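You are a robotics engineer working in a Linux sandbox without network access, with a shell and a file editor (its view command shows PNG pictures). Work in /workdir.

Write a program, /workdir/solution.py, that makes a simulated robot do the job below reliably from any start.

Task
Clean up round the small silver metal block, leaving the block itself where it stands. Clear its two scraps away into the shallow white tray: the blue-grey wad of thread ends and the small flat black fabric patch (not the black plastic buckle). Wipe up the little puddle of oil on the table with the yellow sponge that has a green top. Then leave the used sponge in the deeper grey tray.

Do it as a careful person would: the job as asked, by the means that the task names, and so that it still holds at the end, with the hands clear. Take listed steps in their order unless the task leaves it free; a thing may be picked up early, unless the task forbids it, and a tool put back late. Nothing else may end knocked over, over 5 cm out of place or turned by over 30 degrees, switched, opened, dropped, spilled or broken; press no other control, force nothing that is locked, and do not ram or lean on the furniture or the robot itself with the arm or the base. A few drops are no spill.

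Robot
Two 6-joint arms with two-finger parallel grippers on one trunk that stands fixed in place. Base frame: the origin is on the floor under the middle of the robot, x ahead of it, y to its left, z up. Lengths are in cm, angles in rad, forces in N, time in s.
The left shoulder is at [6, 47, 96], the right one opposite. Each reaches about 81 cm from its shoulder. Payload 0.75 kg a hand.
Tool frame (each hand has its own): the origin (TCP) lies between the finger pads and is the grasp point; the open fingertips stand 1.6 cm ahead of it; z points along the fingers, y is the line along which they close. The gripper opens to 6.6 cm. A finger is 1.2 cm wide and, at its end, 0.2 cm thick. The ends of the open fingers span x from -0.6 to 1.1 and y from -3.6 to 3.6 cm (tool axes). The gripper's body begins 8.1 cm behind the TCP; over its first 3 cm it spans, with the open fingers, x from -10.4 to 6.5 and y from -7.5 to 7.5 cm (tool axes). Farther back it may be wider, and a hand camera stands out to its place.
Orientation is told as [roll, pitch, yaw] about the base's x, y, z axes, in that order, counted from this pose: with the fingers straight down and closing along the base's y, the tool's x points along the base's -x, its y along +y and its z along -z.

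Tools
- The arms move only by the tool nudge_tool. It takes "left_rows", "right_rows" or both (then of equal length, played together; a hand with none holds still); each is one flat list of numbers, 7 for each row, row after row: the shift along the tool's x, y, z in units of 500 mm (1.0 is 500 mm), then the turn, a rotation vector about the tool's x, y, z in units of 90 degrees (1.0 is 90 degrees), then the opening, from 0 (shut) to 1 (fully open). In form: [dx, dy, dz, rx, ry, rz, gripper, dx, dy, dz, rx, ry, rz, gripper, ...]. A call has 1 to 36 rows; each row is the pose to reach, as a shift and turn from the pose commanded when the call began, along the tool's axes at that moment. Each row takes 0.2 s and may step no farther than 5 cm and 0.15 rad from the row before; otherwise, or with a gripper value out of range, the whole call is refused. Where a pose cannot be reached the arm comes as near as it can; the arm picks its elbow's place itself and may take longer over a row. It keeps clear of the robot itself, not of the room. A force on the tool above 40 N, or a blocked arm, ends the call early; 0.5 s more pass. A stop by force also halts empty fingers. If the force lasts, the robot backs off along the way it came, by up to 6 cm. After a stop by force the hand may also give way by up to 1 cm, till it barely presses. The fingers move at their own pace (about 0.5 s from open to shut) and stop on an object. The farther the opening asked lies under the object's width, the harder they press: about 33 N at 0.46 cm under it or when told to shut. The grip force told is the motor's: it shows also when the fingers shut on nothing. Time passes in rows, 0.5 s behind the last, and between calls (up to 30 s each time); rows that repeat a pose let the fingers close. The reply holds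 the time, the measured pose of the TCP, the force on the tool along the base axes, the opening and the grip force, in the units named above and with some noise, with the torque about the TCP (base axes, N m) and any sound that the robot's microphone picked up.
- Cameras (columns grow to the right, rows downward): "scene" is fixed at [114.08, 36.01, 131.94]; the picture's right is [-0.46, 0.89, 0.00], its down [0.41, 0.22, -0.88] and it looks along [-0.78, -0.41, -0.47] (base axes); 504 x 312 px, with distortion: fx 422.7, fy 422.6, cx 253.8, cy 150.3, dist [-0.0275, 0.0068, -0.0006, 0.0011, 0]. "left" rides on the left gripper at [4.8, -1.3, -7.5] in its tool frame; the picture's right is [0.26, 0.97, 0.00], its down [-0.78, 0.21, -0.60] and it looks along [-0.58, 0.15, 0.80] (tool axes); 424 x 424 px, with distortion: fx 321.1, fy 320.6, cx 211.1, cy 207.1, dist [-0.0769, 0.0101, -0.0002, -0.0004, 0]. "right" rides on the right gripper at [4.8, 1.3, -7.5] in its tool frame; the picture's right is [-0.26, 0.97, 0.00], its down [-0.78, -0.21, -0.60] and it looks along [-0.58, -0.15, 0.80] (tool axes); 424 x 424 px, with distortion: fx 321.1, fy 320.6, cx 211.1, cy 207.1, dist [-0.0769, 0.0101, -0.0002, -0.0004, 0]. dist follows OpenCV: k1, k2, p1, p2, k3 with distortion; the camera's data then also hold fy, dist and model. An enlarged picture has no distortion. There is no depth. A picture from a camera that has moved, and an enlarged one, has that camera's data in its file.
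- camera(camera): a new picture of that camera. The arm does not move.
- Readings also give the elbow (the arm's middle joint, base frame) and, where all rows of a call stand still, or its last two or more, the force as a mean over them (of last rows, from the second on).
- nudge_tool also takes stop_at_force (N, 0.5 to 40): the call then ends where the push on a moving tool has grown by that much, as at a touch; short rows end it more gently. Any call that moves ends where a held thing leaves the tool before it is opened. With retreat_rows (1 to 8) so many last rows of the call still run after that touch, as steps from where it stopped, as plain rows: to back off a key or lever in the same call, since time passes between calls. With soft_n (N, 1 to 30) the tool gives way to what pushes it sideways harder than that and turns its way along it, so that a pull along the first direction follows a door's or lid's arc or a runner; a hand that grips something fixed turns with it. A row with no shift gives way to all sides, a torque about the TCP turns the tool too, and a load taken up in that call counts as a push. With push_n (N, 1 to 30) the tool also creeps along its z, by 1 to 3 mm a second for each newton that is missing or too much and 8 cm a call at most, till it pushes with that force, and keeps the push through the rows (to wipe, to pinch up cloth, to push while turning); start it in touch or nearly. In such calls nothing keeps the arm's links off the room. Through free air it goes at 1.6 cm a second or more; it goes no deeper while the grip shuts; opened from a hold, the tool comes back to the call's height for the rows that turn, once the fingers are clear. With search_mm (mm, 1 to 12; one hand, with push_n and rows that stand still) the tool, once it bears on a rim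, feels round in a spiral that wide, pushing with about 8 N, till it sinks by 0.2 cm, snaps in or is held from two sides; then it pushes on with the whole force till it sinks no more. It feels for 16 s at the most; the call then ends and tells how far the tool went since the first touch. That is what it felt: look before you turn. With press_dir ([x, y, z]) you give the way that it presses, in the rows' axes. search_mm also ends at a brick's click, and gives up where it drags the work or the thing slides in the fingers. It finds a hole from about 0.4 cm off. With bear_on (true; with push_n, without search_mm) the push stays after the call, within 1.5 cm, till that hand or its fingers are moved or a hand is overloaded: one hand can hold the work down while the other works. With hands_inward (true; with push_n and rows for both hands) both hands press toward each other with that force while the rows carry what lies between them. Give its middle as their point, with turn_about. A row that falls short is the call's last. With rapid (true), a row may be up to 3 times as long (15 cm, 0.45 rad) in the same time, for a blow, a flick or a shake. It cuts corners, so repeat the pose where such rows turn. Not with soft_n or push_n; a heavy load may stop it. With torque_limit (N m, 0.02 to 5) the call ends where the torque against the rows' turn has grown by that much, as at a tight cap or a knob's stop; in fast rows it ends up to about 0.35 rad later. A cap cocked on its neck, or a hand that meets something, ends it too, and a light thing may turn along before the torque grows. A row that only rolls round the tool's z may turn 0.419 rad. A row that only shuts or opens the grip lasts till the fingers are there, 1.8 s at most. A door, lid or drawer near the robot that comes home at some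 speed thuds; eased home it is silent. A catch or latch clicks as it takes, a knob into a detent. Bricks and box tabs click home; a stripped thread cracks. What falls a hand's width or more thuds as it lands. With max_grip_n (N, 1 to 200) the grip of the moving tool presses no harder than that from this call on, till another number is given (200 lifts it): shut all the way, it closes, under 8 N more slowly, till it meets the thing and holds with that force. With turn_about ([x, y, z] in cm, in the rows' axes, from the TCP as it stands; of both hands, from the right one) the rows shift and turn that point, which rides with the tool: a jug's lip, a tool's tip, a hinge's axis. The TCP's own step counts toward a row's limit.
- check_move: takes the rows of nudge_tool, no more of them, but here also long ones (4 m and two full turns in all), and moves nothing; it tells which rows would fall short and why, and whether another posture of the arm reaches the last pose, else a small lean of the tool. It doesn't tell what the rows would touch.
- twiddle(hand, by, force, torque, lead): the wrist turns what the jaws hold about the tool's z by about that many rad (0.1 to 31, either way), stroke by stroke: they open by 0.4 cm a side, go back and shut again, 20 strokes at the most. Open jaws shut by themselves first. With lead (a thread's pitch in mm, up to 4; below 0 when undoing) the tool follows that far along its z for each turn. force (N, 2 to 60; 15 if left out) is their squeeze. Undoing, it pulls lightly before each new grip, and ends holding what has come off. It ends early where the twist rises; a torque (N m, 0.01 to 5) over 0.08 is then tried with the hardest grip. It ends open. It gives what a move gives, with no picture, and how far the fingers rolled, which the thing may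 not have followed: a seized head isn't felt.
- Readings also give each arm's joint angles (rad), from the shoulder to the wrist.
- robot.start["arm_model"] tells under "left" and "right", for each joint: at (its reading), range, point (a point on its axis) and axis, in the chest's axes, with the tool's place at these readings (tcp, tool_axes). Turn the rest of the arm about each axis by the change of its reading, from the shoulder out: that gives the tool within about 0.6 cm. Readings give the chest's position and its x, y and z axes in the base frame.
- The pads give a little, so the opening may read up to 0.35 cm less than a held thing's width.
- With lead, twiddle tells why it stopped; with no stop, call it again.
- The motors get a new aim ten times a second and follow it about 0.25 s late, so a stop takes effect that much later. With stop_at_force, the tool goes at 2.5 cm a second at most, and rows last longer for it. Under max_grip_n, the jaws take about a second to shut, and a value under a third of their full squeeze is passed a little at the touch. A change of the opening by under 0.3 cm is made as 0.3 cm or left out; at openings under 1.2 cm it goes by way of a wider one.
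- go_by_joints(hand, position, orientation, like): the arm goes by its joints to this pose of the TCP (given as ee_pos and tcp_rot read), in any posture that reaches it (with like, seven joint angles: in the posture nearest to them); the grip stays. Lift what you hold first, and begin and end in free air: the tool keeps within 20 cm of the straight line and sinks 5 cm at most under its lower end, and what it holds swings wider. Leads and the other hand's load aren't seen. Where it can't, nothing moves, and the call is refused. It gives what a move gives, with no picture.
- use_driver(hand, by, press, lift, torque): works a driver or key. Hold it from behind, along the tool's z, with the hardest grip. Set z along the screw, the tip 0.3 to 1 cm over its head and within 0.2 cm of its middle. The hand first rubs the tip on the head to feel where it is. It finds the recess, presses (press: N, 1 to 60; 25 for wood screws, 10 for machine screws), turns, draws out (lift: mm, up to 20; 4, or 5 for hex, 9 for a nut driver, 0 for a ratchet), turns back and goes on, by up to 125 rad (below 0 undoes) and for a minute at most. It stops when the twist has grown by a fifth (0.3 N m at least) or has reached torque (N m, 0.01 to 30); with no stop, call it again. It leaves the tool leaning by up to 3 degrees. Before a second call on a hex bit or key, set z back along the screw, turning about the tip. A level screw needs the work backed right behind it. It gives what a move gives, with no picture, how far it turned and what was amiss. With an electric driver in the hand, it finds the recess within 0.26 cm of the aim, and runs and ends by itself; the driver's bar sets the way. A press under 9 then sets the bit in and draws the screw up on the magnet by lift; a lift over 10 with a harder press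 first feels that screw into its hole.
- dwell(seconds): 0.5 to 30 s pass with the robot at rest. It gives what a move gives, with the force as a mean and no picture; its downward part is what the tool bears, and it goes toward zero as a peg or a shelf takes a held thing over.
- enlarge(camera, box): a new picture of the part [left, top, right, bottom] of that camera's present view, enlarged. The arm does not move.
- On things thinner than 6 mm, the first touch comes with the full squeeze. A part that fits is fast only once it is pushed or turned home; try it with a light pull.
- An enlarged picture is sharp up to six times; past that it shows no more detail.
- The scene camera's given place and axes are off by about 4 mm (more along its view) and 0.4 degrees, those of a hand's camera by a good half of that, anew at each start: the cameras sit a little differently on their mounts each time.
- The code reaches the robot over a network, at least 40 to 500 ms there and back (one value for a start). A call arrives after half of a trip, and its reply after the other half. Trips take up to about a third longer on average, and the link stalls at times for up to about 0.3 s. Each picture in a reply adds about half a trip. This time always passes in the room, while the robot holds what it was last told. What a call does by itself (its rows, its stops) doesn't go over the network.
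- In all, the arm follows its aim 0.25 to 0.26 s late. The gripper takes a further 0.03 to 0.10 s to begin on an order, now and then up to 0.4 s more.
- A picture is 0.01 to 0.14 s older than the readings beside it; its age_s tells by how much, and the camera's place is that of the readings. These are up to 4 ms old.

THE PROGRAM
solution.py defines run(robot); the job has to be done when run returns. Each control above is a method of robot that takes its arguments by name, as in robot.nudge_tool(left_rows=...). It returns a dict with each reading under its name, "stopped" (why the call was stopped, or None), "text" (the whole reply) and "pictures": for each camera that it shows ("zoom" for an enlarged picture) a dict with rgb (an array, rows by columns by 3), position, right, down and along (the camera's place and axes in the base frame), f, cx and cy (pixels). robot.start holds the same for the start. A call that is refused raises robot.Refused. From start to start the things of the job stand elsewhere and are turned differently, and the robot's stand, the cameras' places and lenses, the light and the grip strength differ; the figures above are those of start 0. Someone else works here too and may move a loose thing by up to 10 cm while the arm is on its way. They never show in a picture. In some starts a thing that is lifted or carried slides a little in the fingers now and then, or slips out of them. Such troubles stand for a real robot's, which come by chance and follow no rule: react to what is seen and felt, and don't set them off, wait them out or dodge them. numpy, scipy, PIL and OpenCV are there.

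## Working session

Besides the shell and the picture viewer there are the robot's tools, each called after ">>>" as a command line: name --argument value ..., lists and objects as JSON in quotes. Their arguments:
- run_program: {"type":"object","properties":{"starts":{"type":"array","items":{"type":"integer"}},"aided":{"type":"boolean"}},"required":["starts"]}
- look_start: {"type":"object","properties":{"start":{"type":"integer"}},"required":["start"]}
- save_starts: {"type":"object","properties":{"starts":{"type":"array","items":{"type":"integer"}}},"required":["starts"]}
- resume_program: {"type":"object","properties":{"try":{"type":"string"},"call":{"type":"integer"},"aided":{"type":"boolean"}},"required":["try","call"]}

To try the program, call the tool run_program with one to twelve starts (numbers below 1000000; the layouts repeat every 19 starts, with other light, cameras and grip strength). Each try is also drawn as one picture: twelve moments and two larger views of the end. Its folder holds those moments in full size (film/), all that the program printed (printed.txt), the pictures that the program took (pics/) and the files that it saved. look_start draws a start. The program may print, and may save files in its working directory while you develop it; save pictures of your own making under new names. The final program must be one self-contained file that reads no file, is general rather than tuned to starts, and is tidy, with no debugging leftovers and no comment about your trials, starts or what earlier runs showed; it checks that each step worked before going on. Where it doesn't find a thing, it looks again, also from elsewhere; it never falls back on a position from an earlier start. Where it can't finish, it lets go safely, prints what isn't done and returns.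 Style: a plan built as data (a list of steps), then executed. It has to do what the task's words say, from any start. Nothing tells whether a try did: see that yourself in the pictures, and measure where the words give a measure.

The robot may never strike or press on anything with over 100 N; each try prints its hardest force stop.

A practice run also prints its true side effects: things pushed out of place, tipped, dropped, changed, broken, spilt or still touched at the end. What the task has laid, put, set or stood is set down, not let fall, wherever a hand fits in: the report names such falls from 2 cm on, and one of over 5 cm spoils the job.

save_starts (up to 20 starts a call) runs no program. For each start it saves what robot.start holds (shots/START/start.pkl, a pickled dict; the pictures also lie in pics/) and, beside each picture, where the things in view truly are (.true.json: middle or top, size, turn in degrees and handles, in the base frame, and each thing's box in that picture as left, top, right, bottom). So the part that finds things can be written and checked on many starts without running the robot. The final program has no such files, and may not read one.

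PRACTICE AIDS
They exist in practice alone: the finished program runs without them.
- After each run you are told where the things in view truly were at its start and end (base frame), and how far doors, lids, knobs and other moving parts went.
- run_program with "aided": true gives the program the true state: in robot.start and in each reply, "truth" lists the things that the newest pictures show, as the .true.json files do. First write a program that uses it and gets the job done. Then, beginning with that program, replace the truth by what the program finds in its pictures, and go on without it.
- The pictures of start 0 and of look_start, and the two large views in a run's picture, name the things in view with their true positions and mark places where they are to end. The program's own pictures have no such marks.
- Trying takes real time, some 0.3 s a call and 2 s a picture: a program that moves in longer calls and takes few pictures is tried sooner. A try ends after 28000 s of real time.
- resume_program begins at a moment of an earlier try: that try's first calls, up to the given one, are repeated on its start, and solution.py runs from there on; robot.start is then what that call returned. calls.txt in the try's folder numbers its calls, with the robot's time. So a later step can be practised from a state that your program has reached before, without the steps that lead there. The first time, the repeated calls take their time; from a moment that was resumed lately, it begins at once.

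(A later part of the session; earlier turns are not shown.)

```bash
cd /workdir; cat src/h_choose.py src/i_job.py
```

```text
# ---------------------------------------------------------------- choosing grasps and places

# How a thing is taken: the gap between the fingertips and its underside, how far the fingers open beyond its
# width, the grip force, the turns of the hand from its long side and the hand's lean, the likeliest first.
Handling = namedtuple('Handling', 'gap room force turns tilt')
HANDLING = {
    'wad': Handling(0.5, 1.6, 10, (0, 10, -10, 20, -20, 30, -30), 35),
    'patch': Handling(0.0, 1.4, 8, (0, 5, -5, 90, 85, 95), 20),
    'sponge': Handling(1.0, 0.1, 16, (0,), 45),
}
Grasp = namedtuple('Grasp', 'cost hand turn tilt')
NEAR_LOOK, FAR_LOOK = (5.5, 4.0), (11.0, 9.0)       # how far behind and above a grasp the hand looks at it
CARRY_HEIGHT = TABLE + 4.6                          # of a carried thing's underside


def grasp_pose(name, pose, size, grasp):
    """The tool pose that puts the finger pads on the middle of a thing's sides."""
    gap, azimuth = HANDLING[name].gap, pose[3] + grasp.turn
    cos, sin = np.cos(grasp.tilt), np.sin(grasp.tilt)
    height = gap + 1.6 * cos + max(1.1 * sin, -0.6 * sin)
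    ahead = min((height - 0.4 * sin - (gap + size[2]) / 2) / cos, 1.5) * sin - 0.4 * cos
    return pose[:3] + height * UP - ahead * heading(azimuth), leaning(azimuth, grasp.tilt)


def backed(pose, offset):
    """A tool pose drawn back and raised."""
    return pose[0] - offset[0] * np.cross(pose[1][:, 1], UP) + offset[1] * UP, pose[1]


def grasp_opening(name, size, grasp):
    return min(OPEN, size[int(abs(np.cos(grasp.turn)) > 0.7)] + HANDLING[name].room)


def hand_clearance(world, pose, opening, but):
    """How far a hand, less its fingertips, stays above the table and the things."""
    points = hand_points(*pose, opening)
    gaps = points[:, 2] - world.ground(points, 0.7, but)
    return min(gaps[4:].min(), gaps[:4].min() + 1.0)


def worst_strain(world, hand, poses):
    return max(strain(world.joints_for(hand, *pose)) for pose in poses)


def grasps(world, hand, name, pose, least_tilt=0):
    """The ways in which a hand can take a thing that lies at a pose, the best first."""
    handling, size, found = HANDLING[name], world.kinds[name].size, []
    for rank, angle in enumerate(handling.turns):
        for flip in (0, 180):
            for tilt in range(least_tilt, 61, 5):
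                grasp = Grasp(0, hand, (angle + flip) * DEG, tilt * DEG)
                tool = grasp_pose(name, pose, size, grasp)
                load = worst_strain(world, hand, [tool, backed(tool, (0, 4)), backed(tool, NEAR_LOOK)])
                if load < 1:
                    gap = hand_clearance(world, tool, grasp_opening(name, size, grasp), [name])
                    cost = load ** 2 + 0.08 * rank + abs(tilt - handling.tilt) / 40 + max(0, 1 - gap)
                    found += [grasp._replace(cost=cost)] if gap > 0.2 else []
    return sorted(found)


Hold = namedtuple('Hold', 'name grasp offset width')    # offset: the thing's underside in the tool frame


def tool_for(hold, pose):
    """The tool pose that brings a held thing to a pose."""
    axes = leaning(pose[3] + hold.grasp.turn, hold.grasp.tilt)
    return pose[:3] - axes @ hold.offset, axes


def carried(pose):
    return np.array([pose[0], pose[1], CARRY_HEIGHT, pose[3]])


def carry_ways(hold, start, end):
    """The tool poses on the way of a held thing from above one pose to above another."""
    return poses_between(tool_for(hold, carried(start)), tool_for(hold, carried(end)), 3.0)


def best_place(world, hold, start, options):
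    """Of pairs of a cost and a pose, the best that the hand can carry its thing to and set it down at."""
    hand, size, rated = hold.grasp.hand, world.kinds[hold.name].size, []
    for cost, pose in options:
        tool = tool_for(hold, pose)
        load = worst_strain(world, hand, [tool, backed(tool, NEAR_LOOK)])
        if load < 1:
            gap = hand_clearance(world, tool, grasp_opening(hold.name, size, hold.grasp), [hold.name])
            cost += load ** 2 + 0.25 * abs(wrap(pose[3] - start[3])) + max(0, 1 - gap) + 2 * max(0, -gap)
            rated.append((cost, pose))
    limit = max(1.0, worst_strain(world, hand, [tool_for(hold, carried(start))]) + 0.05)
    for cost, pose in sorted(rated, key=lambda option: option[0]):
        if worst_strain(world, hand, carry_ways(hold, start, pose)) < limit:
            return pose
    raise Trouble(f'the {hand} hand cannot reach a place for the {hold.name}')


def room_round(world, name, pose, but):
    """The gap between a thing at a pose and the other things."""
    size = world.kinds[name].size
    rim = placed(np.vstack([ring(size[0] * k, size[1], 0.5, 0) for k in (0.4, 1)]), pose)
    return min([outside(rim, world[other], world.kinds[other].size).min()
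                for other in world.lying - {name, *but}], default=np.inf)


def tray_places(world, name, tray, share):
    """Costs and poses for a thing in a tray; where it shares the tray, it leaves the middle free."""
    size, inner = world.kinds[name].size, np.array(KINDS[tray].size) - 1.2
    rim = ring(size[0], size[1], 0.5, 0)
    for x in np.arange(-5, 5.1, 1.0):
        for y in np.arange(-3, 3.1, 1.0):
            for yaw in world[tray][3] + np.arange(0, 360, 10) * DEG:
                pose = np.append(placed(np.array([x, y, TRAY_FLOOR]), world[tray]), yaw)
                margin = -outside(placed(rim, pose), world[tray], inner).max()
                if margin > 0.7:
                    margin = min(margin, room_round(world, name, pose, [tray]) - 0.5)
                    yield 0.5 * max(0, 2.3 - margin) ** 2 - 0.2 * share * abs(x), pose


# ---------------------------------------------------------------- the steps

PARKED = {hand: (np.array([24.0, 29.0 * side, 108.0]), leaning(-45 * DEG * side, 0))
          for hand, side in (('left', 1), ('right', -1))}
MIDDLE = np.mean(WORK_AREA, axis=1)


class Job:
    def __init__(self, robot):
        self.world = World(robot.start)
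        self.robot, self.eyes = robot, Eyes(robot, self.world)
        self.arms = {hand: Arm(robot, self.world, hand) for hand in SHOULDERS}
        self.hold = None
        self.bias = 0

    def park(self, hand):
        self.arms[hand].travel(*PARKED[hand])

    def survey(self):
        world, eyes, pictures = self.world, self.eyes, self.robot.start['pictures']
        for hand in SHOULDERS:
            world.calibrate_mount(hand, pictures[hand])
        whole = eyes.take('scene')
        for name in ('sponge', 'white tray', 'grey tray'):
            if not eyes.find(name, whole, MIDDLE, 48):
                raise Trouble(f'the {name} was not found')
        eyes.find_block(whole)
        for hand in SHOULDERS:
            eyes.review(eyes.take(hand))

    def look(self, hand, name):
        return name in self.eyes.review(self.eyes.take(hand), name)

    def pick(self, grasp, name):
        world, arm, hand = self.world, self.arms[grasp.hand], grasp.hand
        size = world.kinds[name].size

        def target():
            return grasp_pose(name, world[name], size, grasp)

        arm.grip = grasp_opening(name, size, grasp) / OPEN
        arm.travel(*backed(target(), FAR_LOOK))
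        self.look(hand, name)
        arm.settle(*backed(target(), NEAR_LOOK), 0.5, step=2.0)
        if not self.look(hand, name):
            raise Trouble(f'the {name} is not where it was')
        above = (0, size[2] - HANDLING[name].gap + 0.7)
        arm.settle(*backed(target(), above), 0.5)
        self.look(hand, name)
        position, axes = target()
        position = position + self.bias * axes[:, 1]
        arm.centre(position, axes, 0.07)
        arm.lower(position, axes)
        self.look(hand, name)
        arm.set_grip(0, HANDLING[name].force)
        position, axes = arm.pose
        self.hold = Hold(name, grasp, (world[name][:3] - position) @ axes, arm.opening)
        world.held[hand] = (world.body(name) - position) @ axes
        world.lying.discard(name)
        self.at = world[name]
        arm.line(tool_for(self.hold, carried(self.at)), step=1.0)
        self.eyes.take(hand)

    def put(self, options):
        world, hold = self.world, self.hold
        arm = self.arms[hold.grasp.hand]
        pose = best_place(world, hold, self.at, options)
        arm.line(tool_for(hold, carried(pose)))
        position, axes = tool_for(hold, pose)
        arm.line((position + 1.2 * UP, axes), step=1.0)
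        arm.lower(position, axes, 0.3)
        arm.set_grip(grasp_opening(hold.name, world.kinds[hold.name].size, hold.grasp))
        del world.held[hold.grasp.hand]
        if hold.name == 'wad':
            world.kinds['wad'] = SQUEEZED_WAD
        world.lay(hold.name, pose, 0.7)
        self.hold = None
        arm.line(backed(arm.pose, (0, 4)), backed(arm.pose, FAR_LOOK), step=1.0)
        return self.look(hold.grasp.hand, hold.name)
```

```bash
cd /workdir; cat dev/wrap.py dev/x1.py dev/x2.py dev/build.sh dev/lib.py dev/sheet.py
```

```text
# ======== development wrapper
import pickle, time
np.set_printoptions(precision=2, suppress=True, linewidth=220)
DBG = []; LOG = []; PICS = []
def dbg(*a): DBG.append(' '.join(str(x) for x in a))
class Logged:
    def __init__(s, r): s.r = r; s.start = r.start; s.Refused = r.Refused; LOG.append(('start', {}, r.start))
    def __getattr__(s, n):
        def f(**kw):
            o = getattr(s.r, n)(**kw); LOG.append((n, kw, o))
            if 'truth' in o and o.get('pictures'):
                s.truth = o['truth']
            return o
        return f
def draw(shot, world, seen=(), text=''):
    im = np.uint8(np.clip(shot.rgb * 190, 0, 255)).copy(); im[shot.hidden > 0] = im[shot.hidden > 0] // 2 + np.uint8([0, 0, 40])
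    for n in world.lying:
        if shot.depth(world.body(n)).min() < 1: continue
        for e in world.kinds[n].edges:
            X, N = shot.outline(placed(e.points, world[n]), e.side, 60)
            for u in shot.project(X): cv2.circle(im, tuple(np.clip(u, -999, 999).round().astype(int).tolist()), 1, (0, 255, 0) if n in seen else (255, 0, 0), -1)
    cv2.putText(im, text, (60, 14), 0, .5, (255, 255, 0), 1)
    return im
def save_pic(im): cv2.imwrite('d%03d.jpg' % (len(LOG) - 1), im[..., ::-1])
INFO = {}
def _patch():
    om, ou, orv, oad, osend, oline = Eyes.match, World.update, Eyes.review, Eyes.adopt, Arm.send, Arm.line
    def match(s, shot, name, score, pose):
        f = shot.fit(s.world.kinds[name], pose) if score > 0.1 else None
        INFO[name] = f'{name[:5]} {score:.2f}' + (f'/{f.quality:.2f}/{f.seen:.1f}' if f else ''); return om(s, shot, name, score, pose)
    def upd(s, predict, names, measured, noise):
        v, sl = s.linearised(predict, names); n = measured - v; c = n @ np.linalg.solve(sl @ s.covariance @ sl.T + noise, n)
        INFO[names[0]] = INFO.get(names[0], '') + f' x{c:.0f}'; return ou(s, predict, names, measured, noise)
    def review(s, shot, *a, **k):
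        INFO.clear(); h = shot.camera; w = s.world
        rel = lambda: {n: (w[n][:3] - w.tool(h)[0]) for n in w.lying} if h != 'scene' else {}
        b = rel(); seen = orv(s, shot, *a, **k); c = rel()
        dbg(len(LOG) - 1, 'look', h, ' | '.join(INFO.values()), *([f'rel change {c[a[0]] - b[a[0]]}'] if a and a[0] in b and a[0] in c else []))
        save_pic(draw(shot, w, seen, str(len(LOG) - 1))); return seen
    def adopt(s, shot, name, pose):
        INFO.clear(); ok = oad(s, shot, name, pose); dbg(len(LOG) - 1, 'adopt', name, ok, pose, *INFO.values(), s.world[name] if ok else '')
        save_pic(draw(shot, s.world, [name], str(len(LOG) - 1))); return ok
    def send(s, rows, **o):
        try: osend(s, rows, **o)
        finally:
            l = LOG[-1][2]; h = s.hand; g = getattr(s, 'goal', None); s.goal = None
            dbg(len(LOG) - 1, f"t{l['time_s']:.0f}", h[0], len(rows), s.pose[0], 'err' if g else '', s.pose[0] - g[0] if g else '', f'{np.linalg.norm(turn_between(g[1], s.pose[1])) / DEG:.1f}' if g else '',
                'F', l[h + '_wrist_force'], 'w', l[h + '_grip_width'], l[h + '_gripper_force'], f'st {strain(s.world.joints[h]):.2f}', o or '', l['stopped'] or '', *[f'{k}:{v}' for k, v in l.items() if 'reach' in k or 'sound' in k])
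    def line(s, *p, **k): s.goal = p[-1]; return oline(s, *p, **k)
    Eyes.match, World.update, Eyes.review, Eyes.adopt, Arm.send, Arm.line = match, upd, review, adopt, send, line
_patch()
def finish():
    open('dbg.txt', 'w').write('\n'.join(DBG) + '\n'); pickle.dump(LOG, open('log.pkl', 'wb'))

def tru(r, name):
    return [{k: v for k, v in t.items() if k not in ('size', 'name')} for t in getattr(r, 'truth', []) if name in t['name'] and 'centre' in t]
def run(robot):
    import traceback
    r = Logged(robot); j = Job(r); w = j.world
    try:
        j.survey(); j.park('left')
        for name in SCRAPS:
            g = grasps(w, 'right', name, w[name])[0]; dbg('GRASP', name, g)
            j.pick(g, name); dbg('PUT', j.put(tray_places(w, name, 'white tray', name == 'wad')))
        G = sorted(grasps(w, 'left', 'sponge', w['sponge'], 40) or grasps(w, 'right', 'sponge', w['sponge'])); dbg('GRASP', G[:3])
        if G[0].hand == 'left': j.park('right')
        j.pick(G[0], 'sponge')
        j.eyes.review(j.eyes.zoom(j.at[:3], 15))
        pickle.dump((w, j.hold, j.at, {h: (a.lead, a.grip) for h, a in j.arms.items()}) and {'w': w.__dict__ | {'kinds': None}}, open('state.pkl', 'wb'))
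    except Exception:
        dbg(traceback.format_exc()); print(traceback.format_exc()[-600:])
    finally:
        finish()
def run(robot):
    import traceback
    r = Logged(robot); j = Job(r); w = j.world; e = j.eyes
    def oil(tag):
        s = e.zoom(c, 13); p, v = e.oil(s, c, 6); save_pic(draw(s, w)); dbg(tag, 'OIL', len(p) * OIL_GRID ** 2, p.mean(0) if len(p) else '', v, tru(r, 'sponge'))
    try:
        j.survey(); j.park('right')
        c = w['block'][:3]; p, v = e.oil(e.take('scene'), c, 22); c = p.mean(0); oil('first')
        G = grasps(w, 'left', 'sponge', w['sponge'], 45); dbg('GRASP', G[0])
        j.pick(G[0], 'sponge'); oil('picked'); a = j.arms['left']; hold = j.hold
        yaw = j.at[3] + wrap(-20 * DEG - j.at[3] - hold.grasp.turn)
        at = lambda x, y, z: tool_for(hold, np.array([c[0] + x, c[1] + y, TABLE + z, yaw]))
        for depth, n in ((0.0, 1), (-0.4, 1), (-0.8, 1), (-0.8, 3)):
            a.line(at(-3, 0.5, 3.5)); a.lower(*at(-3, 0.5, depth)); oil('down')
            for k in range(n):
                a.line(at(2.5, 0, depth), step=1.0, touching=True); oil('fwd')
                if n > 1: a.line(at(-3, 0.5, depth), step=1.0, touching=True)
            a.line(backed(a.pose, (0, 3.5)), at(-13, 3, 3.5)); oil('after')
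        dbg('PUT', j.put(tray_places(w, 'sponge', 'grey tray', 0))); oil('end')
    except Exception:
        dbg(traceback.format_exc()); print(traceback.format_exc()[-600:])
    finally:
        finish()
#!/bin/bash
# usage: build.sh [extra files]
cd /workdir; cat src/[a-z]_*.py "$@" > solution.py; python3 -c "import ast;ast.parse(open('/workdir/solution.py').read())"; wc -l solution.py
import sys,json,pickle,time,glob
exec(''.join(open(f).read() for f in sorted(glob.glob('/workdir/src/[a-z]_*.py'))))
from fit0 import truth
from sheet import sheet
np.set_printoptions(precision=2,suppress=True,linewidth=220)
def true_poses(things):
    T=truth(things);T.pop('green',None)
    if 'grey' in T:T['grey'][3]+=np.pi/2
    return {{'white':'white tray','grey':'grey tray'}.get(k,k):v for k,v in T.items()}
def start_truth(i):
    T=true_poses(sum([json.load(open(f'/workdir/shots/{i}/pics/000_{k}.true.json'))['things'] for k in('scene','left','right')],[]))
    T.setdefault('block',T['wad']-[2.8,0,2.2,0]);T.setdefault('patch',T['wad']-[6.3,0,0,0]);return T
def draw(shot,world,seen=(),text=''):
    im=np.uint8(np.clip(shot.rgb*190,0,255)).copy();im[shot.hidden>0]=im[shot.hidden>0]//2+np.uint8([0,0,60])
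    for n in world.lying:
        if shot.depth(world.body(n)).min()<1:continue
        for e in world.kinds[n].edges:
            X,N=shot.outline(placed(e.points,world[n]),e.side,80)
            for u in shot.project(X): cv2.circle(im,tuple(np.clip(u,-999,999).round().astype(int).tolist()),1,(0,255,0) if n in seen else (255,0,0),-1)
    cv2.putText(im,text,(30,14),0,.45,(255,255,0),1)
    return im
import sys
from PIL import Image, ImageDraw
def sheet(files,out,cols=3,scale=1.0):
    ims=[Image.open(f).convert('RGB') if isinstance(f,str) else Image.fromarray(f) for f in files]
    ims=[i.resize((int(i.width*scale),int(i.height*scale)),Image.LANCZOS) for i in ims]
    w=max(i.width for i in ims);h=max(i.height for i in ims)
    W=Image.new('RGB',(w*min(cols,len(ims)),h*((len(ims)+cols-1)//cols)))
    for j,i in enumerate(ims):
        W.paste(i,(w*(j%cols),h*(j//cols)))
        ImageDraw.Draw(W).text((w*(j%cols)+3,h*(j//cols)+2),files[j].split('/')[-1] if isinstance(files[j],str) else str(j),fill=(255,0,0))
    W.save(out)
if __name__=='__main__':
    sheet(sys.argv[4:],sys.argv[1],int(sys.argv[2]),float(sys.argv[3]))
```

```bash
cd /workdir; ls runs/007_start2 | head -80; cat runs/007_start2/dbg.txt | cut -c1-260
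```

```text
calls.txt
d002.jpg
d003.jpg
d004.jpg
d005.jpg
d006.jpg
d007.jpg
d010.jpg
d012.jpg
d014.jpg
d016.jpg
d022.jpg
d026.jpg
d035.jpg
d037.jpg
d039.jpg
d048.jpg
d050.jpg
d052.jpg
d060.jpg
d062.jpg
d064.jpg
d073.jpg
d075.jpg
d078.jpg
d081.jpg
d084.jpg
dbg.txt
film
film.png
log.pkl
pics
printed.txt
solution.py
2 adopt sponge True [45.3  -0.6  80.    2.75] spong 0.84/1.00/1.0 x0 [44.94 -0.49 80.    2.77]
3 adopt white tray True [ 60.   -32.1   80.     0.13] white 0.71/1.00/1.0 x1 [ 59.88 -32.17  80.     0.13]
4 adopt grey tray True [50.2  23.2  80.    1.31] grey  0.52/1.00/0.9 x3 [50.04 23.27 80.01  1.25]
5 adopt block True [62.1 -8.3 80.   0. ] block 0.44/0.95/0.7 x2 [61.86 -8.34 80.    0.  ]
5 adopt wad True [64.59 -7.93 82.2   0.  ] wad 0.57/0.90/1.0 x19 [64.7  -7.8  82.21 -0.04]
5 adopt patch True [58.57 -8.02 82.2   0.  ] patch 0.82/1.00/0.8 x0 [58.32 -8.21 82.2   0.  ]
6 look left spong 0.46/1.00/0.4 x2 | grey  0.42/0.93/0.5 x5
7 look right block 0.33/0.53/0.8 | white 0.40/0.78/0.7 x4 | wad 0.78/0.84/1.0 x4 | patch 0.60/0.78/1.0 x4
8 t12 r 12 [ 24.07 -28.97 107.76]    F [7.6, 10.2, 5.5] w 6.61 0.0 st 0.00  
first OIL 23.287499999999998 [60.36  3.84 80.  ] 1.0 [{'centre': [45.4, -0.8, 81.6], 'corners': [[42.3, 3.6, 80.3], [40.1, -2.0, 80.3], [48.5, -5.2, 82.9], [50.7, 0.4, 80.3]], 'top_z': 83.2}]
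GRASP Grasp(cost=np.float64(0.08219784241277353), hand='left', turn=3.141592653589793, tilt=0.7853981633974483)
11 t16 l 14 [35.16  3.74 91.65]    F [6.4, -16.8, -4.6] w 6.61 0.1 st 0.00  
12 look left block 0.24/0.55/0.6 | wad 0.64/1.00/1.0 x10 | patch 0.55/0.79/0.9 x4 | spong 0.73/0.99/0.8 x1 rel change [-0.4  -1.16  0.03]
13 t18 l 5 [40.29  1.41 87.12] err [ 0.01 -0.15  0.22] 0.4 F [-8.4, 14.9, 3.9] w 6.61 0.1 st 0.20  
14 look left block 0.34/0.63/0.5 x3 | wad 0.54/1.00/1.0 x6 | patch 0.59/0.78/1.0 x2 | spong 0.79/0.99/0.8 x2 rel change [-0.09 -0.15  0.15]
15 t20 l 7 [45.47 -0.69 86.01] err [-0.05 -0.16  0.21] 0.6 F [-10.3, 17.6, 2.4] w 6.61 0.0 st 0.20  
16 look left wad 0.56/1.00/1.0 x4 | patch 0.55/0.78/1.0 x2 | spong 0.48/1.00/0.2 rel change [ 0.06 -0.01 -0.02]
17 t21 l 2 [45.52 -0.57 85.97] err [ 0.04 -0.04 -0.06] 0.3 F [6.8, -13.5, -5.6] w 6.61 0.2 st 0.20  
18 t23 l 4 [45.61 -0.55 84.85] err [ 0.08 -0.    0.08] 0.1 F [-10.2, 18.8, 3.6] w 6.61 0.1 st 0.21  
19 t24 l 4 [45.6  -0.6  84.01] err [ 0.07 -0.05  0.36] 0.5 F [1.2, -3.7, 5.6] w 6.61 0.1 st 0.24  
20 t25 l 4 [45.43 -0.74 83.07] err [-0.09 -0.19  0.18] 0.6 F [-1.6, 0.0, 7.8] w 6.61 0.1 st 0.28  
21 t26 l 2 [45.47 -0.73 82.97] err [-0.06 -0.18  0.08] 0.4 F [0.7, -1.7, 7.0] w 6.61 0.2 st 0.28  
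22 look left wad 0.28/0.82/1.0 x20 | patch 0.30/0.74/1.0 x70 x43 rel change [ 0.1  -0.13  0.08]
23 t30 l 3 [45.34 -0.63 82.77]    F [-2.9, 3.6, 6.8] w 3.12 11.7 st 0.28 {'max_grip_n': 16} 
24 t32 l 7 [45.46 -0.42 87.01] err [ 0.12  0.22 -0.38] 0.6 F [0.4, 0.5, -9.3] w 2.01 10.6 st 0.10  
picked OIL 23.377499999999998 [60.57  3.39 80.  ] 1.0 [{'centre': [45.4, -1.1, 85.2], 'corners': [[42.1, 3.1, 86.2], [40.9, -2.9, 83.5], [47.9, -5.4, 84.6], [50.3, 0.4, 86.8]], 'top_z': 88.8}]
27 t34 l 8 [56.97  4.12 86.89] err [ 0.12 -0.11  0.6 ] 0.7 F [-17.1, 16.4, 2.2] w 1.75 13.5 st 0.32  
28 t36 l 4 [56.91  4.33 85.62] err [ 0.05  0.1  -0.07] 0.5 F [1.6, -2.2, 5.0] w 1.75 13.7 st 0.31  
29 t38 l 4 [56.99  4.16 84.66] err [ 0.13 -0.07  0.24] 0.5 F [2.7, -2.8, 6.5] w 1.71 14.0 st 0.38  
30 t39 l 4 [57.12  4.28 84.14] err [0.26 0.05 0.68] 0.9 F [3.2, -3.1, 9.1] w 1.71 13.6 st 0.41  
31 t41 l 4 [57.17  4.42 83.52] err [0.31 0.19 0.58] 0.7 F [-3.8, 6.9, 11.7] w 1.71 14.5 st 0.42  
32 t42 l 3 [57.17  4.38 83.28] err [0.31 0.15 0.49] 0.8 F [-5.2, 10.5, 13.1] w 1.71 14.1 st 0.44  
33 t43 l 3 [57.18  4.41 83.16] err [0.32 0.18 0.37] 0.6 F [-3.6, 8.0, 15.2] w 1.71 13.5 st 0.44  
34 t44 l 3 [57.2   4.44 83.15] err [0.34 0.21 0.36] 0.6 F [-1.9, 6.1, 13.1] w 1.71 14.2 st 0.44  
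down OIL 3.0375 [63.27  3.67 80.  ] 0.5305593659503125 [{'centre': [57.1, 3.7, 82.1], 'corners': [[53.8, 7.8, 82.7], [52.6, 1.5, 81.7], [59.7, -0.5, 82.1], [61.8, 5.6, 83.1]], 'top_z': 85.3}]
36 t46 l 7 [62.17  3.18 83.19] err [-0.19 -0.55  0.4 ] 0.7 F [-21.6, 19.5, 10.2] w 1.71 13.8 st 0.54  
fwd OIL 0.0  0.3843926230757507 [{'centre': [61.6, 2.2, 82.0], 'corners': [[58.7, 6.5, 82.7], [56.6, 1.1, 80.4], [63.5, -1.9, 81.4], [66.9, 3.5, 81.8]], 'top_z': 84.9}]
38 t49 l 12 [47.02  6.76 85.67] err [ 0.16  0.03 -0.63] 0.7 F [10.8, -15.7, -8.9] w 1.71 14.0 st 0.49  
after OIL 6.795 [61.95  4.6  80.  ] 1.0 [{'centre': [46.8, 6.1, 83.8], 'corners': [[43.5, 10.2, 84.9], [42.4, 4.1, 82.5], [49.5, 1.9, 83.0], [51.6, 7.8, 85.3]], 'top_z': 87.3}]
40 t52 l 7 [56.78  4.08 86.88] err [-0.07 -0.15  0.59] 0.3 F [-16.9, 17.2, 1.8] w 1.71 14.3 st 0.30  
41 t53 l 4 [56.78  4.18 85.67] err [-0.08 -0.05 -0.02] 0.1 F [0.7, -1.6, 5.7] w 1.71 14.1 st 0.34  
42 t54 l 4 [57.    4.21 84.7 ] err [ 0.14 -0.02  0.24] 0.3 F [0.1, -0.2, 7.4] w 1.71 13.9 st 0.39  
43 t56 l 4 [57.12  4.32 84.14] err [0.26 0.09 0.63] 1.1 F [2.0, -3.7, 9.5] w 1.71 14.2 st 0.45  
44 t57 l 4 [57.22  4.29 83.65] err [0.36 0.06 0.71] 0.8 F [-11.1, 13.5, 10.4] w 1.67 13.6 st 0.44  
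45 t58 l 4 [57.25  4.2  83.28] err [ 0.39 -0.03  0.83] 1.1 F [3.4, -2.4, 12.0] w 1.67 13.3 st 0.47  
46 t60 l 3 [57.23  4.29 83.08] err [0.38 0.06 0.69] 1.0 F [-2.0, 5.0, 13.7] w 1.67 13.7 st 0.48  
47 t61 l 3 [57.23  4.37 83.05] err [0.37 0.14 0.66] 1.0 F [1.9, 1.5, 12.3] w 1.67 13.3 st 0.47  
down OIL 1.7774999999999999 [63.36  4.14 80.  ] 0.5217192501143119 [{'centre': [57.0, 3.6, 82.0], 'corners': [[53.8, 7.9, 82.4], [52.5, 1.5, 81.9], [59.6, -0.5, 82.2], [61.8, 5.6, 82.8]], 'top_z': 85.1}]
49 t63 l 7 [62.17  2.99 83.11] err [-0.19 -0.74  0.72] 1.2 F [-21.7, 19.6, 11.7] w 1.67 13.7 st 0.51  
fwd OIL 0.0  0.39231824417009603 [{'centre': [61.5, 2.0, 81.9], 'corners': [[58.7, 6.5, 82.6], [56.5, 1.0, 80.4], [63.3, -2.1, 81.5], [66.8, 3.3, 81.5]], 'top_z': 84.8}]
51 t66 l 12 [46.63  6.66 85.64] err [-0.23 -0.07 -0.65] 0.2 F [12.3, -15.6, -8.5] w 1.63 14.0 st 0.52  
after OIL 6.5249999999999995 [61.94  4.63 80.  ] 1.0 [{'centre': [46.4, 6.0, 83.7], 'corners': [[43.1, 10.1, 84.9], [41.8, 4.1, 82.4], [49.0, 1.9, 82.7], [51.3, 7.5, 85.2]], 'top_z': 87.1}]
53 t68 l 7 [56.86  4.2  86.82] err [-0.   -0.03  0.53] 0.4 F [-16.2, 17.8, 2.7] w 1.63 13.9 st 0.33  
54 t70 l 4 [56.98  4.21 85.82] err [ 0.12 -0.02  0.2 ] 0.3 F [-10.2, 9.7, 4.9] w 1.63 14.0 st 0.35  
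55 t71 l 4 [57.    4.32 84.83] err [0.14 0.09 0.2 ] 0.3 F [-4.4, 4.9, 7.2] w 1.63 14.6 st 0.37  
56 t72 l 4 [57.07  4.32 84.27] err [0.21 0.09 0.64] 0.5 F [-3.0, 3.9, 8.5] w 1.63 14.0 st 0.41  
57 t74 l 4 [57.2   4.35 83.71] err [0.35 0.12 0.64] 0.7 F [1.7, -1.6, 10.6] w 1.63 14.4 st 0.46  
58 t75 l 4 [57.25  4.5  83.12] err [0.39 0.27 0.61] 0.4 F [-12.0, 14.6, 13.7] w 1.63 14.1 st 0.46  
59 t77 l 4 [57.51  4.53 82.99] err [0.66 0.3  1.  ] 0.8 F [-4.4, 6.8, 16.8] w 1.63 14.1 st 0.47  
down OIL 1.3275 [63.47  4.06 80.  ] 0.48666361835086114 [{'centre': [57.2, 3.9, 81.9], 'corners': [[54.0, 8.1, 82.5], [52.6, 1.8, 82.1], [59.6, -0.3, 82.1], [62.0, 5.7, 82.6]], 'top_z': 84.9}]
61 t79 l 7 [62.57  3.   83.07] err [ 0.21 -0.73  1.08] 1.3 F [-23.5, 19.9, 12.8] w 1.63 14.0 st 0.56  
fwd OIL 0.0  0.39033683889650966 [{'centre': [61.8, 2.1, 81.9], 'corners': [[59.1, 6.6, 82.6], [56.7, 1.2, 80.5], [63.3, -2.0, 81.4], [67.1, 3.2, 81.3]], 'top_z': 84.8}]
63 t82 l 13 [47.11  6.86 85.93] err [ 0.25  0.12 -0.37] 0.6 F [11.8, -15.3, -6.5] w 1.63 13.3 st 0.51  
after OIL 5.1525 [62.02  4.77 80.  ] 1.0 [{'centre': [46.8, 6.3, 84.0], 'corners': [[43.5, 10.4, 85.2], [42.3, 4.3, 82.7], [49.4, 2.1, 83.0], [51.7, 7.8, 85.4]], 'top_z': 87.4}]
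65 t84 l 7 [56.65  4.14 86.86] err [-0.21 -0.09  0.56] 0.5 F [-15.6, 18.0, 2.2] w 1.63 13.6 st 0.33  
66 t86 l 4 [56.95  4.21 85.6 ] err [ 0.09 -0.02 -0.05] 0.2 F [-10.5, 10.8, 5.2] w 1.63 13.7 st 0.35  
67 t87 l 4 [57.06  4.31 84.65] err [0.2  0.08 0.25] 0.2 F [-8.0, 9.3, 8.3] w 1.63 13.6 st 0.38  
68 t88 l 4 [57.16  4.15 84.16] err [ 0.3  -0.08  0.71] 0.5 F [0.3, -1.1, 8.2] w 1.63 14.0 st 0.43  
69 t90 l 4 [57.25  4.25 83.74] err [0.39 0.01 0.77] 0.7 F [0.3, 0.8, 12.1] w 1.63 13.9 st 0.46  
70 t91 l 4 [57.35  4.3  83.3 ] err [0.49 0.07 0.76] 0.9 F [-4.9, 8.4, 13.9] w 1.63 13.8 st 0.48  
71 t93 l 4 [57.47  4.5  82.96] err [0.61 0.27 0.86] 0.8 F [-10.4, 15.8, 15.3] w 1.63 13.7 st 0.49  
72 t94 l 4 [57.51  4.52 82.93] err [0.66 0.29 0.93] 0.8 F [-10.3, 15.2, 17.0] w 1.63 14.0 st 0.48  
down OIL 0.945 [63.47  4.25 80.  ] 0.48041457094955037 [{'centre': [57.2, 3.9, 81.9], 'corners': [[54.0, 8.1, 82.4], [52.6, 1.8, 82.1], [59.6, -0.3, 82.1], [62.1, 5.7, 82.6]], 'top_z': 84.9}]
74 t96 l 6 [62.58  2.98 83.05] err [ 0.22 -0.75  1.06] 1.1 F [-22.9, 19.6, 12.8] w 1.63 14.1 st 0.57  
fwd OIL 0.0  0.39155616521871667 [{'centre': [61.8, 2.1, 81.9], 'corners': [[59.1, 6.6, 82.6], [56.7, 1.2, 80.5], [64.4, -1.5, 82.7], [67.1, 3.2, 81.2]], 'top_z': 84.8}]
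76 t98 l 7 [57.75  4.44 83.49] err [0.9  0.21 1.5 ] 1.8 F [18.0, -17.6, -0.9] w 1.56 14.2 st 0.52  
77 t100 l 6 [62.52  3.06 83.47] err [ 0.17 -0.67  1.48] 1.2 F [-22.7, 20.0, 9.7] w 1.56 14.2 st 0.55  
fwd OIL 0.0  0.423411065386374 [{'centre': [61.9, 2.1, 82.1], 'corners': [[58.9, 6.6, 82.4], [57.0, 1.0, 80.4], [64.1, -2.0, 81.4], [67.2, 3.5, 82.1]], 'top_z': 84.8}]
79 t102 l 7 [57.65  4.34 83.48] err [0.79 0.11 1.49] 1.9 F [17.0, -15.2, -0.3] w 1.56 13.6 st 0.51  
80 t104 l 6 [62.47  3.08 83.45] err [ 0.11 -0.65  1.45] 1.5 F [-22.6, 19.7, 8.6] w 1.56 14.4 st 0.51  
fwd OIL 0.0  0.4192958390489255 [{'centre': [61.9, 2.2, 82.1], 'corners': [[58.9, 6.7, 82.3], [56.9, 1.1, 80.4], [64.0, -2.0, 81.5], [67.2, 3.5, 82.1]], 'top_z': 84.8}]
82 t106 l 7 [57.73  4.35 83.51] err [0.87 0.12 1.52] 1.9 F [18.5, -16.0, -0.8] w 1.56 14.1 st 0.51  
83 t108 l 9 [46.95  6.68 85.94] err [ 0.09 -0.05 -0.36] 0.6 F [12.1, -13.9, -8.2] w 1.56 13.8 st 0.51  
after OIL 5.04 [62.    4.78 80.  ] 1.0 [{'centre': [46.8, 6.1, 83.9], 'corners': [[43.5, 10.4, 84.8], [42.2, 4.3, 82.5], [49.2, 1.8, 83.3], [51.6, 7.6, 85.5]], 'top_z': 87.5}]
85 t113 l 19 [50.35 22.1  87.82] err [ 0.01 -0.11  0.42] 1.1 F [-17.5, 17.6, 1.5] w 1.56 13.7 st 0.04  
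86 t114 l 5 [50.31 22.18 85.04] err [-0.02 -0.03  0.75] 0.7 F [-10.0, 5.2, 10.6] w 1.56 14.7 st 0.04  
87 t116 l 4 [50.4  22.62 83.78] err [ 0.06  0.41 -0.06] 0.9 F [-14.3, 14.8, 11.0] w 1.56 13.5 st 0.03  
88 t117 l 3 [50.49 22.58 83.36] err [0.15 0.37 0.28] 0.5 F [-11.2, 11.4, 14.5] w 1.56 14.4 st 0.03  
89 t118 l 3 [50.3  22.32 82.32]    F [2.4, -3.1, 4.6] w 6.61 0.0 st 0.04 {'max_grip_n': 200} 
Traceback (most recent call last):
  File "solution.py", line 1124, in run
    dbg('PUT', j.put(tray_places(w, 'sponge', 'grey tray', 0))); oil('end')
               ~~~~~^^^^^^^^^^^^^^^^^^^^^^^^^^^^^^^^^^^^^^^^^^
  File "solution.py", line 1045, in put
    arm.line(backed(arm.pose, (0, 4)), backed(arm.pose, FAR_LOOK), step=1.0)
    ~~~~~~~~^^^^^^^^^^^^^^^^^^^^^^^^^^^^^^^^^^^^^^^^^^^^^^^^^^^^^^^^^^^^^^^^
  File "solution.py", line 1098, in line
    def line(s, *p, **k): s.goal = p[-1]; return oline(s, *p, **k)
                                                 ~~~~~^^^^^^^^^^^^
  File "solution.py", line 803, in line
    raise Trouble(f'the {self.hand} arm cannot follow a straight way there')
<run_path>.Trouble: the left arm cannot follow a straight way there
```

View /workdir/start0/pics/000_scene.png

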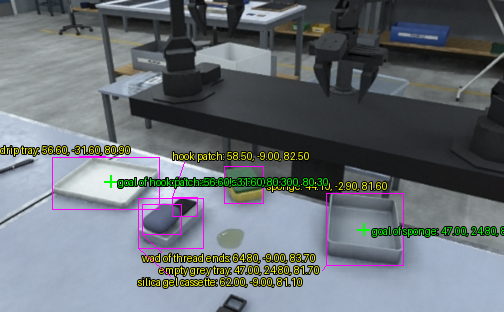

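```bash
cd /workdir; ls runs/007_start2/pics | head -80; ls runs/006_start2; python3 dev/sheet.py /tmp/s.png 3 1.0 runs/007_start2/d014.jpg runs/007_start2/d016.jpg runs/007_start2/d022.jpg runs/007_start2/d026.jpg runs/007_start2/d035.jpg runs/007_start2/d039.jpg; cat runs/006_start2/dbg.txt | cut -c1-220 | tail -30
```

```text
000_left.json
000_left.png
000_right.json
000_right.png
000_scene.json
000_scene.png
001_scene.json
001_scene.png
002_zoom.json
002_zoom.png
003_zoom.json
003_zoom.png
004_zoom.json
004_zoom.png
006_zoom.json
006_zoom.png
007_left.json
007_left.png
008_right.json
008_right.png
011_scene.json
011_scene.png
012_zoom.json
012_zoom.png
014_left.json
014_left.png
017_left.json
017_left.png
019_left.json
019_left.png
026_left.json
026_left.png
030_left.json
030_left.png
031_zoom.json
031_zoom.png
042_zoom.json
042_zoom.png
044_zoom.json
044_zoom.png
047_zoom.json
047_zoom.png
058_zoom.json
058_zoom.png
060_zoom.json
060_zoom.png
063_zoom.json
063_zoom.png
072_zoom.json
072_zoom.png
075_zoom.json
075_zoom.png
077_zoom.json
077_zoom.png
088_zoom.json
088_zoom.png
091_zoom.json
091_zoom.png
094_zoom.json
094_zoom.png
098_zoom.json
098_zoom.png
102_zoom.json
102_zoom.png
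calls.txt
d002.jpg
d003.jpg
d004.jpg
d005.jpg
d006.jpg
d007.jpg
d010.jpg
d012.jpg
d014.jpg
d016.jpg
d020.jpg
d030.jpg
d032.jpg
d034.jpg
d037.jpg
d044.jpg
d048.jpg
d058.jpg
d061.jpg
d063.jpg
d065.jpg
d067.jpg
d071.jpg
d075.jpg
dbg.txt
film
film.png
log.pkl
pics
printed.txt
solution.py
state.pkl
46 t63 r 4 [58.9  -7.78 85.44] err [0.13 0.11 0.84] 0.8 F [4.2, 3.4, 5.1] w 5.4 0.1 st 0.32  
47 t64 r 4 [58.93 -7.72 85.03] err [0.15 0.16 0.86] 1.0 F [3.5, 4.0, 5.2] w 5.4 0.1 st 0.31  
48 look right block 0.38/0.70/0.6 x1 | patch 0.91/1.00/1.0 x0 rel change [-0.   -0.01 -0.01]
49 t67 r 3 [58.9  -7.79 84.62]    F [-5.2, -5.2, 2.1] w 3.69 4.9 st 0.32 {'max_grip_n': 8} 
50 t68 r 4 [58.84 -7.64 87.33] err [-0.08  0.14  0.33] 0.6 F [-1.9, -1.3, -8.1] w 3.69 4.8 st 0.39  
52 t73 r 13 [ 65.87 -30.15  87.03] err [0.14 0.2  0.03] 0.1 F [19.0, 6.4, -4.0] w 3.69 5.3 st 0.09  
53 t74 r 5 [ 65.85 -30.3   84.35] err [0.12 0.04 0.63] 0.9 F [4.1, 1.8, 6.0] w 3.69 5.1 st 0.30  
54 t75 r 2 [ 65.75 -30.53  83.66] err [ 0.02 -0.19 -0.05] 0.2 F [-16.6, -6.3, 2.7] w 3.69 4.8 st 0.28  
55 t76 r 3 [ 65.68 -30.29  82.8 ] err [-0.05  0.05  0.08] 0.3 F [4.5, 0.3, 5.2] w 3.69 5.1 st 0.36  
56 t78 r 3 [ 65.61 -30.24  82.71]    F [-3.7, -1.2, 3.0] w 5.4 0.1 st 0.36 {'max_grip_n': 200} 
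57 t81 r 13 [ 60.52 -30.95  92.13] err [-0.14 -0.02 -0.58] 0.6 F [18.5, 5.0, -3.3] w 5.4 0.0 st 0.06  
58 look right patch 0.79/1.00/0.6 x0 rel change [-0.06  0.2  -0.03]
PUT True
GRASP [Grasp(cost=np.float64(0.08923127430284697), hand='left', turn=3.141592653589793, tilt=0.7853981633974483), Grasp(cost=np.float64(0.15643616373930275), hand='left', turn=3.141592653589793, tilt=0.6981317007977318),
59 t86 r 19 [ 24.16 -28.98 107.99]    F [7.1, 5.3, 1.9] w 5.4 0.1 st 0.00  
60 t90 l 19 [41.25  1.64 93.25]    F [-8.0, 15.5, 1.4] w 6.61 0.0 st 0.00  
61 look left block 0.42/0.71/0.9 x7 rel change [-0.61 -1.17  0.09]
62 t92 l 5 [42.86  1.16 87.06] err [ 0.18 -0.13  0.16] 0.1 F [-8.3, 14.6, 5.3] w 6.61 0.0 st 0.23  
63 look left block 0.48/0.83/0.7 x2 | spong 0.62/1.00/0.5 x1 rel change [-0.04 -0.24 -0.09]
64 t94 l 5 [45.95  0.04 85.96] err [-0.    0.08  0.17] 0.4 F [-11.0, 16.9, 3.7] w 6.61 0.0 st 0.24  
65 look left block 0.46/0.83/0.7 x1 | spong 0.50/1.00/0.2 rel change [-0.01 -0.04  0.01]
66 t95 l 2 [46.03 -0.08 85.79] err [ 0.06 -0.03 -0.  ] 0.2 F [-8.8, 17.0, 2.6] w 6.61 0.1 st 0.21  
67 look left block 0.48/0.82/0.7 x1 | spong 0.48/1.00/0.2 rel change [ 0.   -0.01  0.02]
68 t96 l 3 [45.98 -0.15 84.87] err [ 0.01 -0.08  0.04] 0.2 F [-1.2, 0.8, 5.2] w 6.61 0.1 st 0.22  
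69 t98 l 4 [46.   -0.21 84.06] err [ 0.03 -0.13  0.2 ] 0.3 F [2.2, -4.1, 5.3] w 6.61 0.0 st 0.26  
70 t99 l 4 [46.07 -0.19 83.09] err [ 0.09 -0.12  0.2 ] 0.3 F [0.9, -4.1, 5.2] w 6.61 0.1 st 0.28  
71 look left block 0.56/0.92/0.6 x1 rel change [-0.   -0.02  0.06]
72 t102 l 3 [46.11 -0.18 82.99]    F [-1.1, 0.1, 5.1] w 3.08 11.4 st 0.29 {'max_grip_n': 16} 
73 t104 l 6 [46.06 -0.12 86.67] err [-0.06  0.06 -0.94] 0.7 F [-0.6, 2.0, -9.3] w 2.43 12.4 st 0.14  
75 look scene 
```

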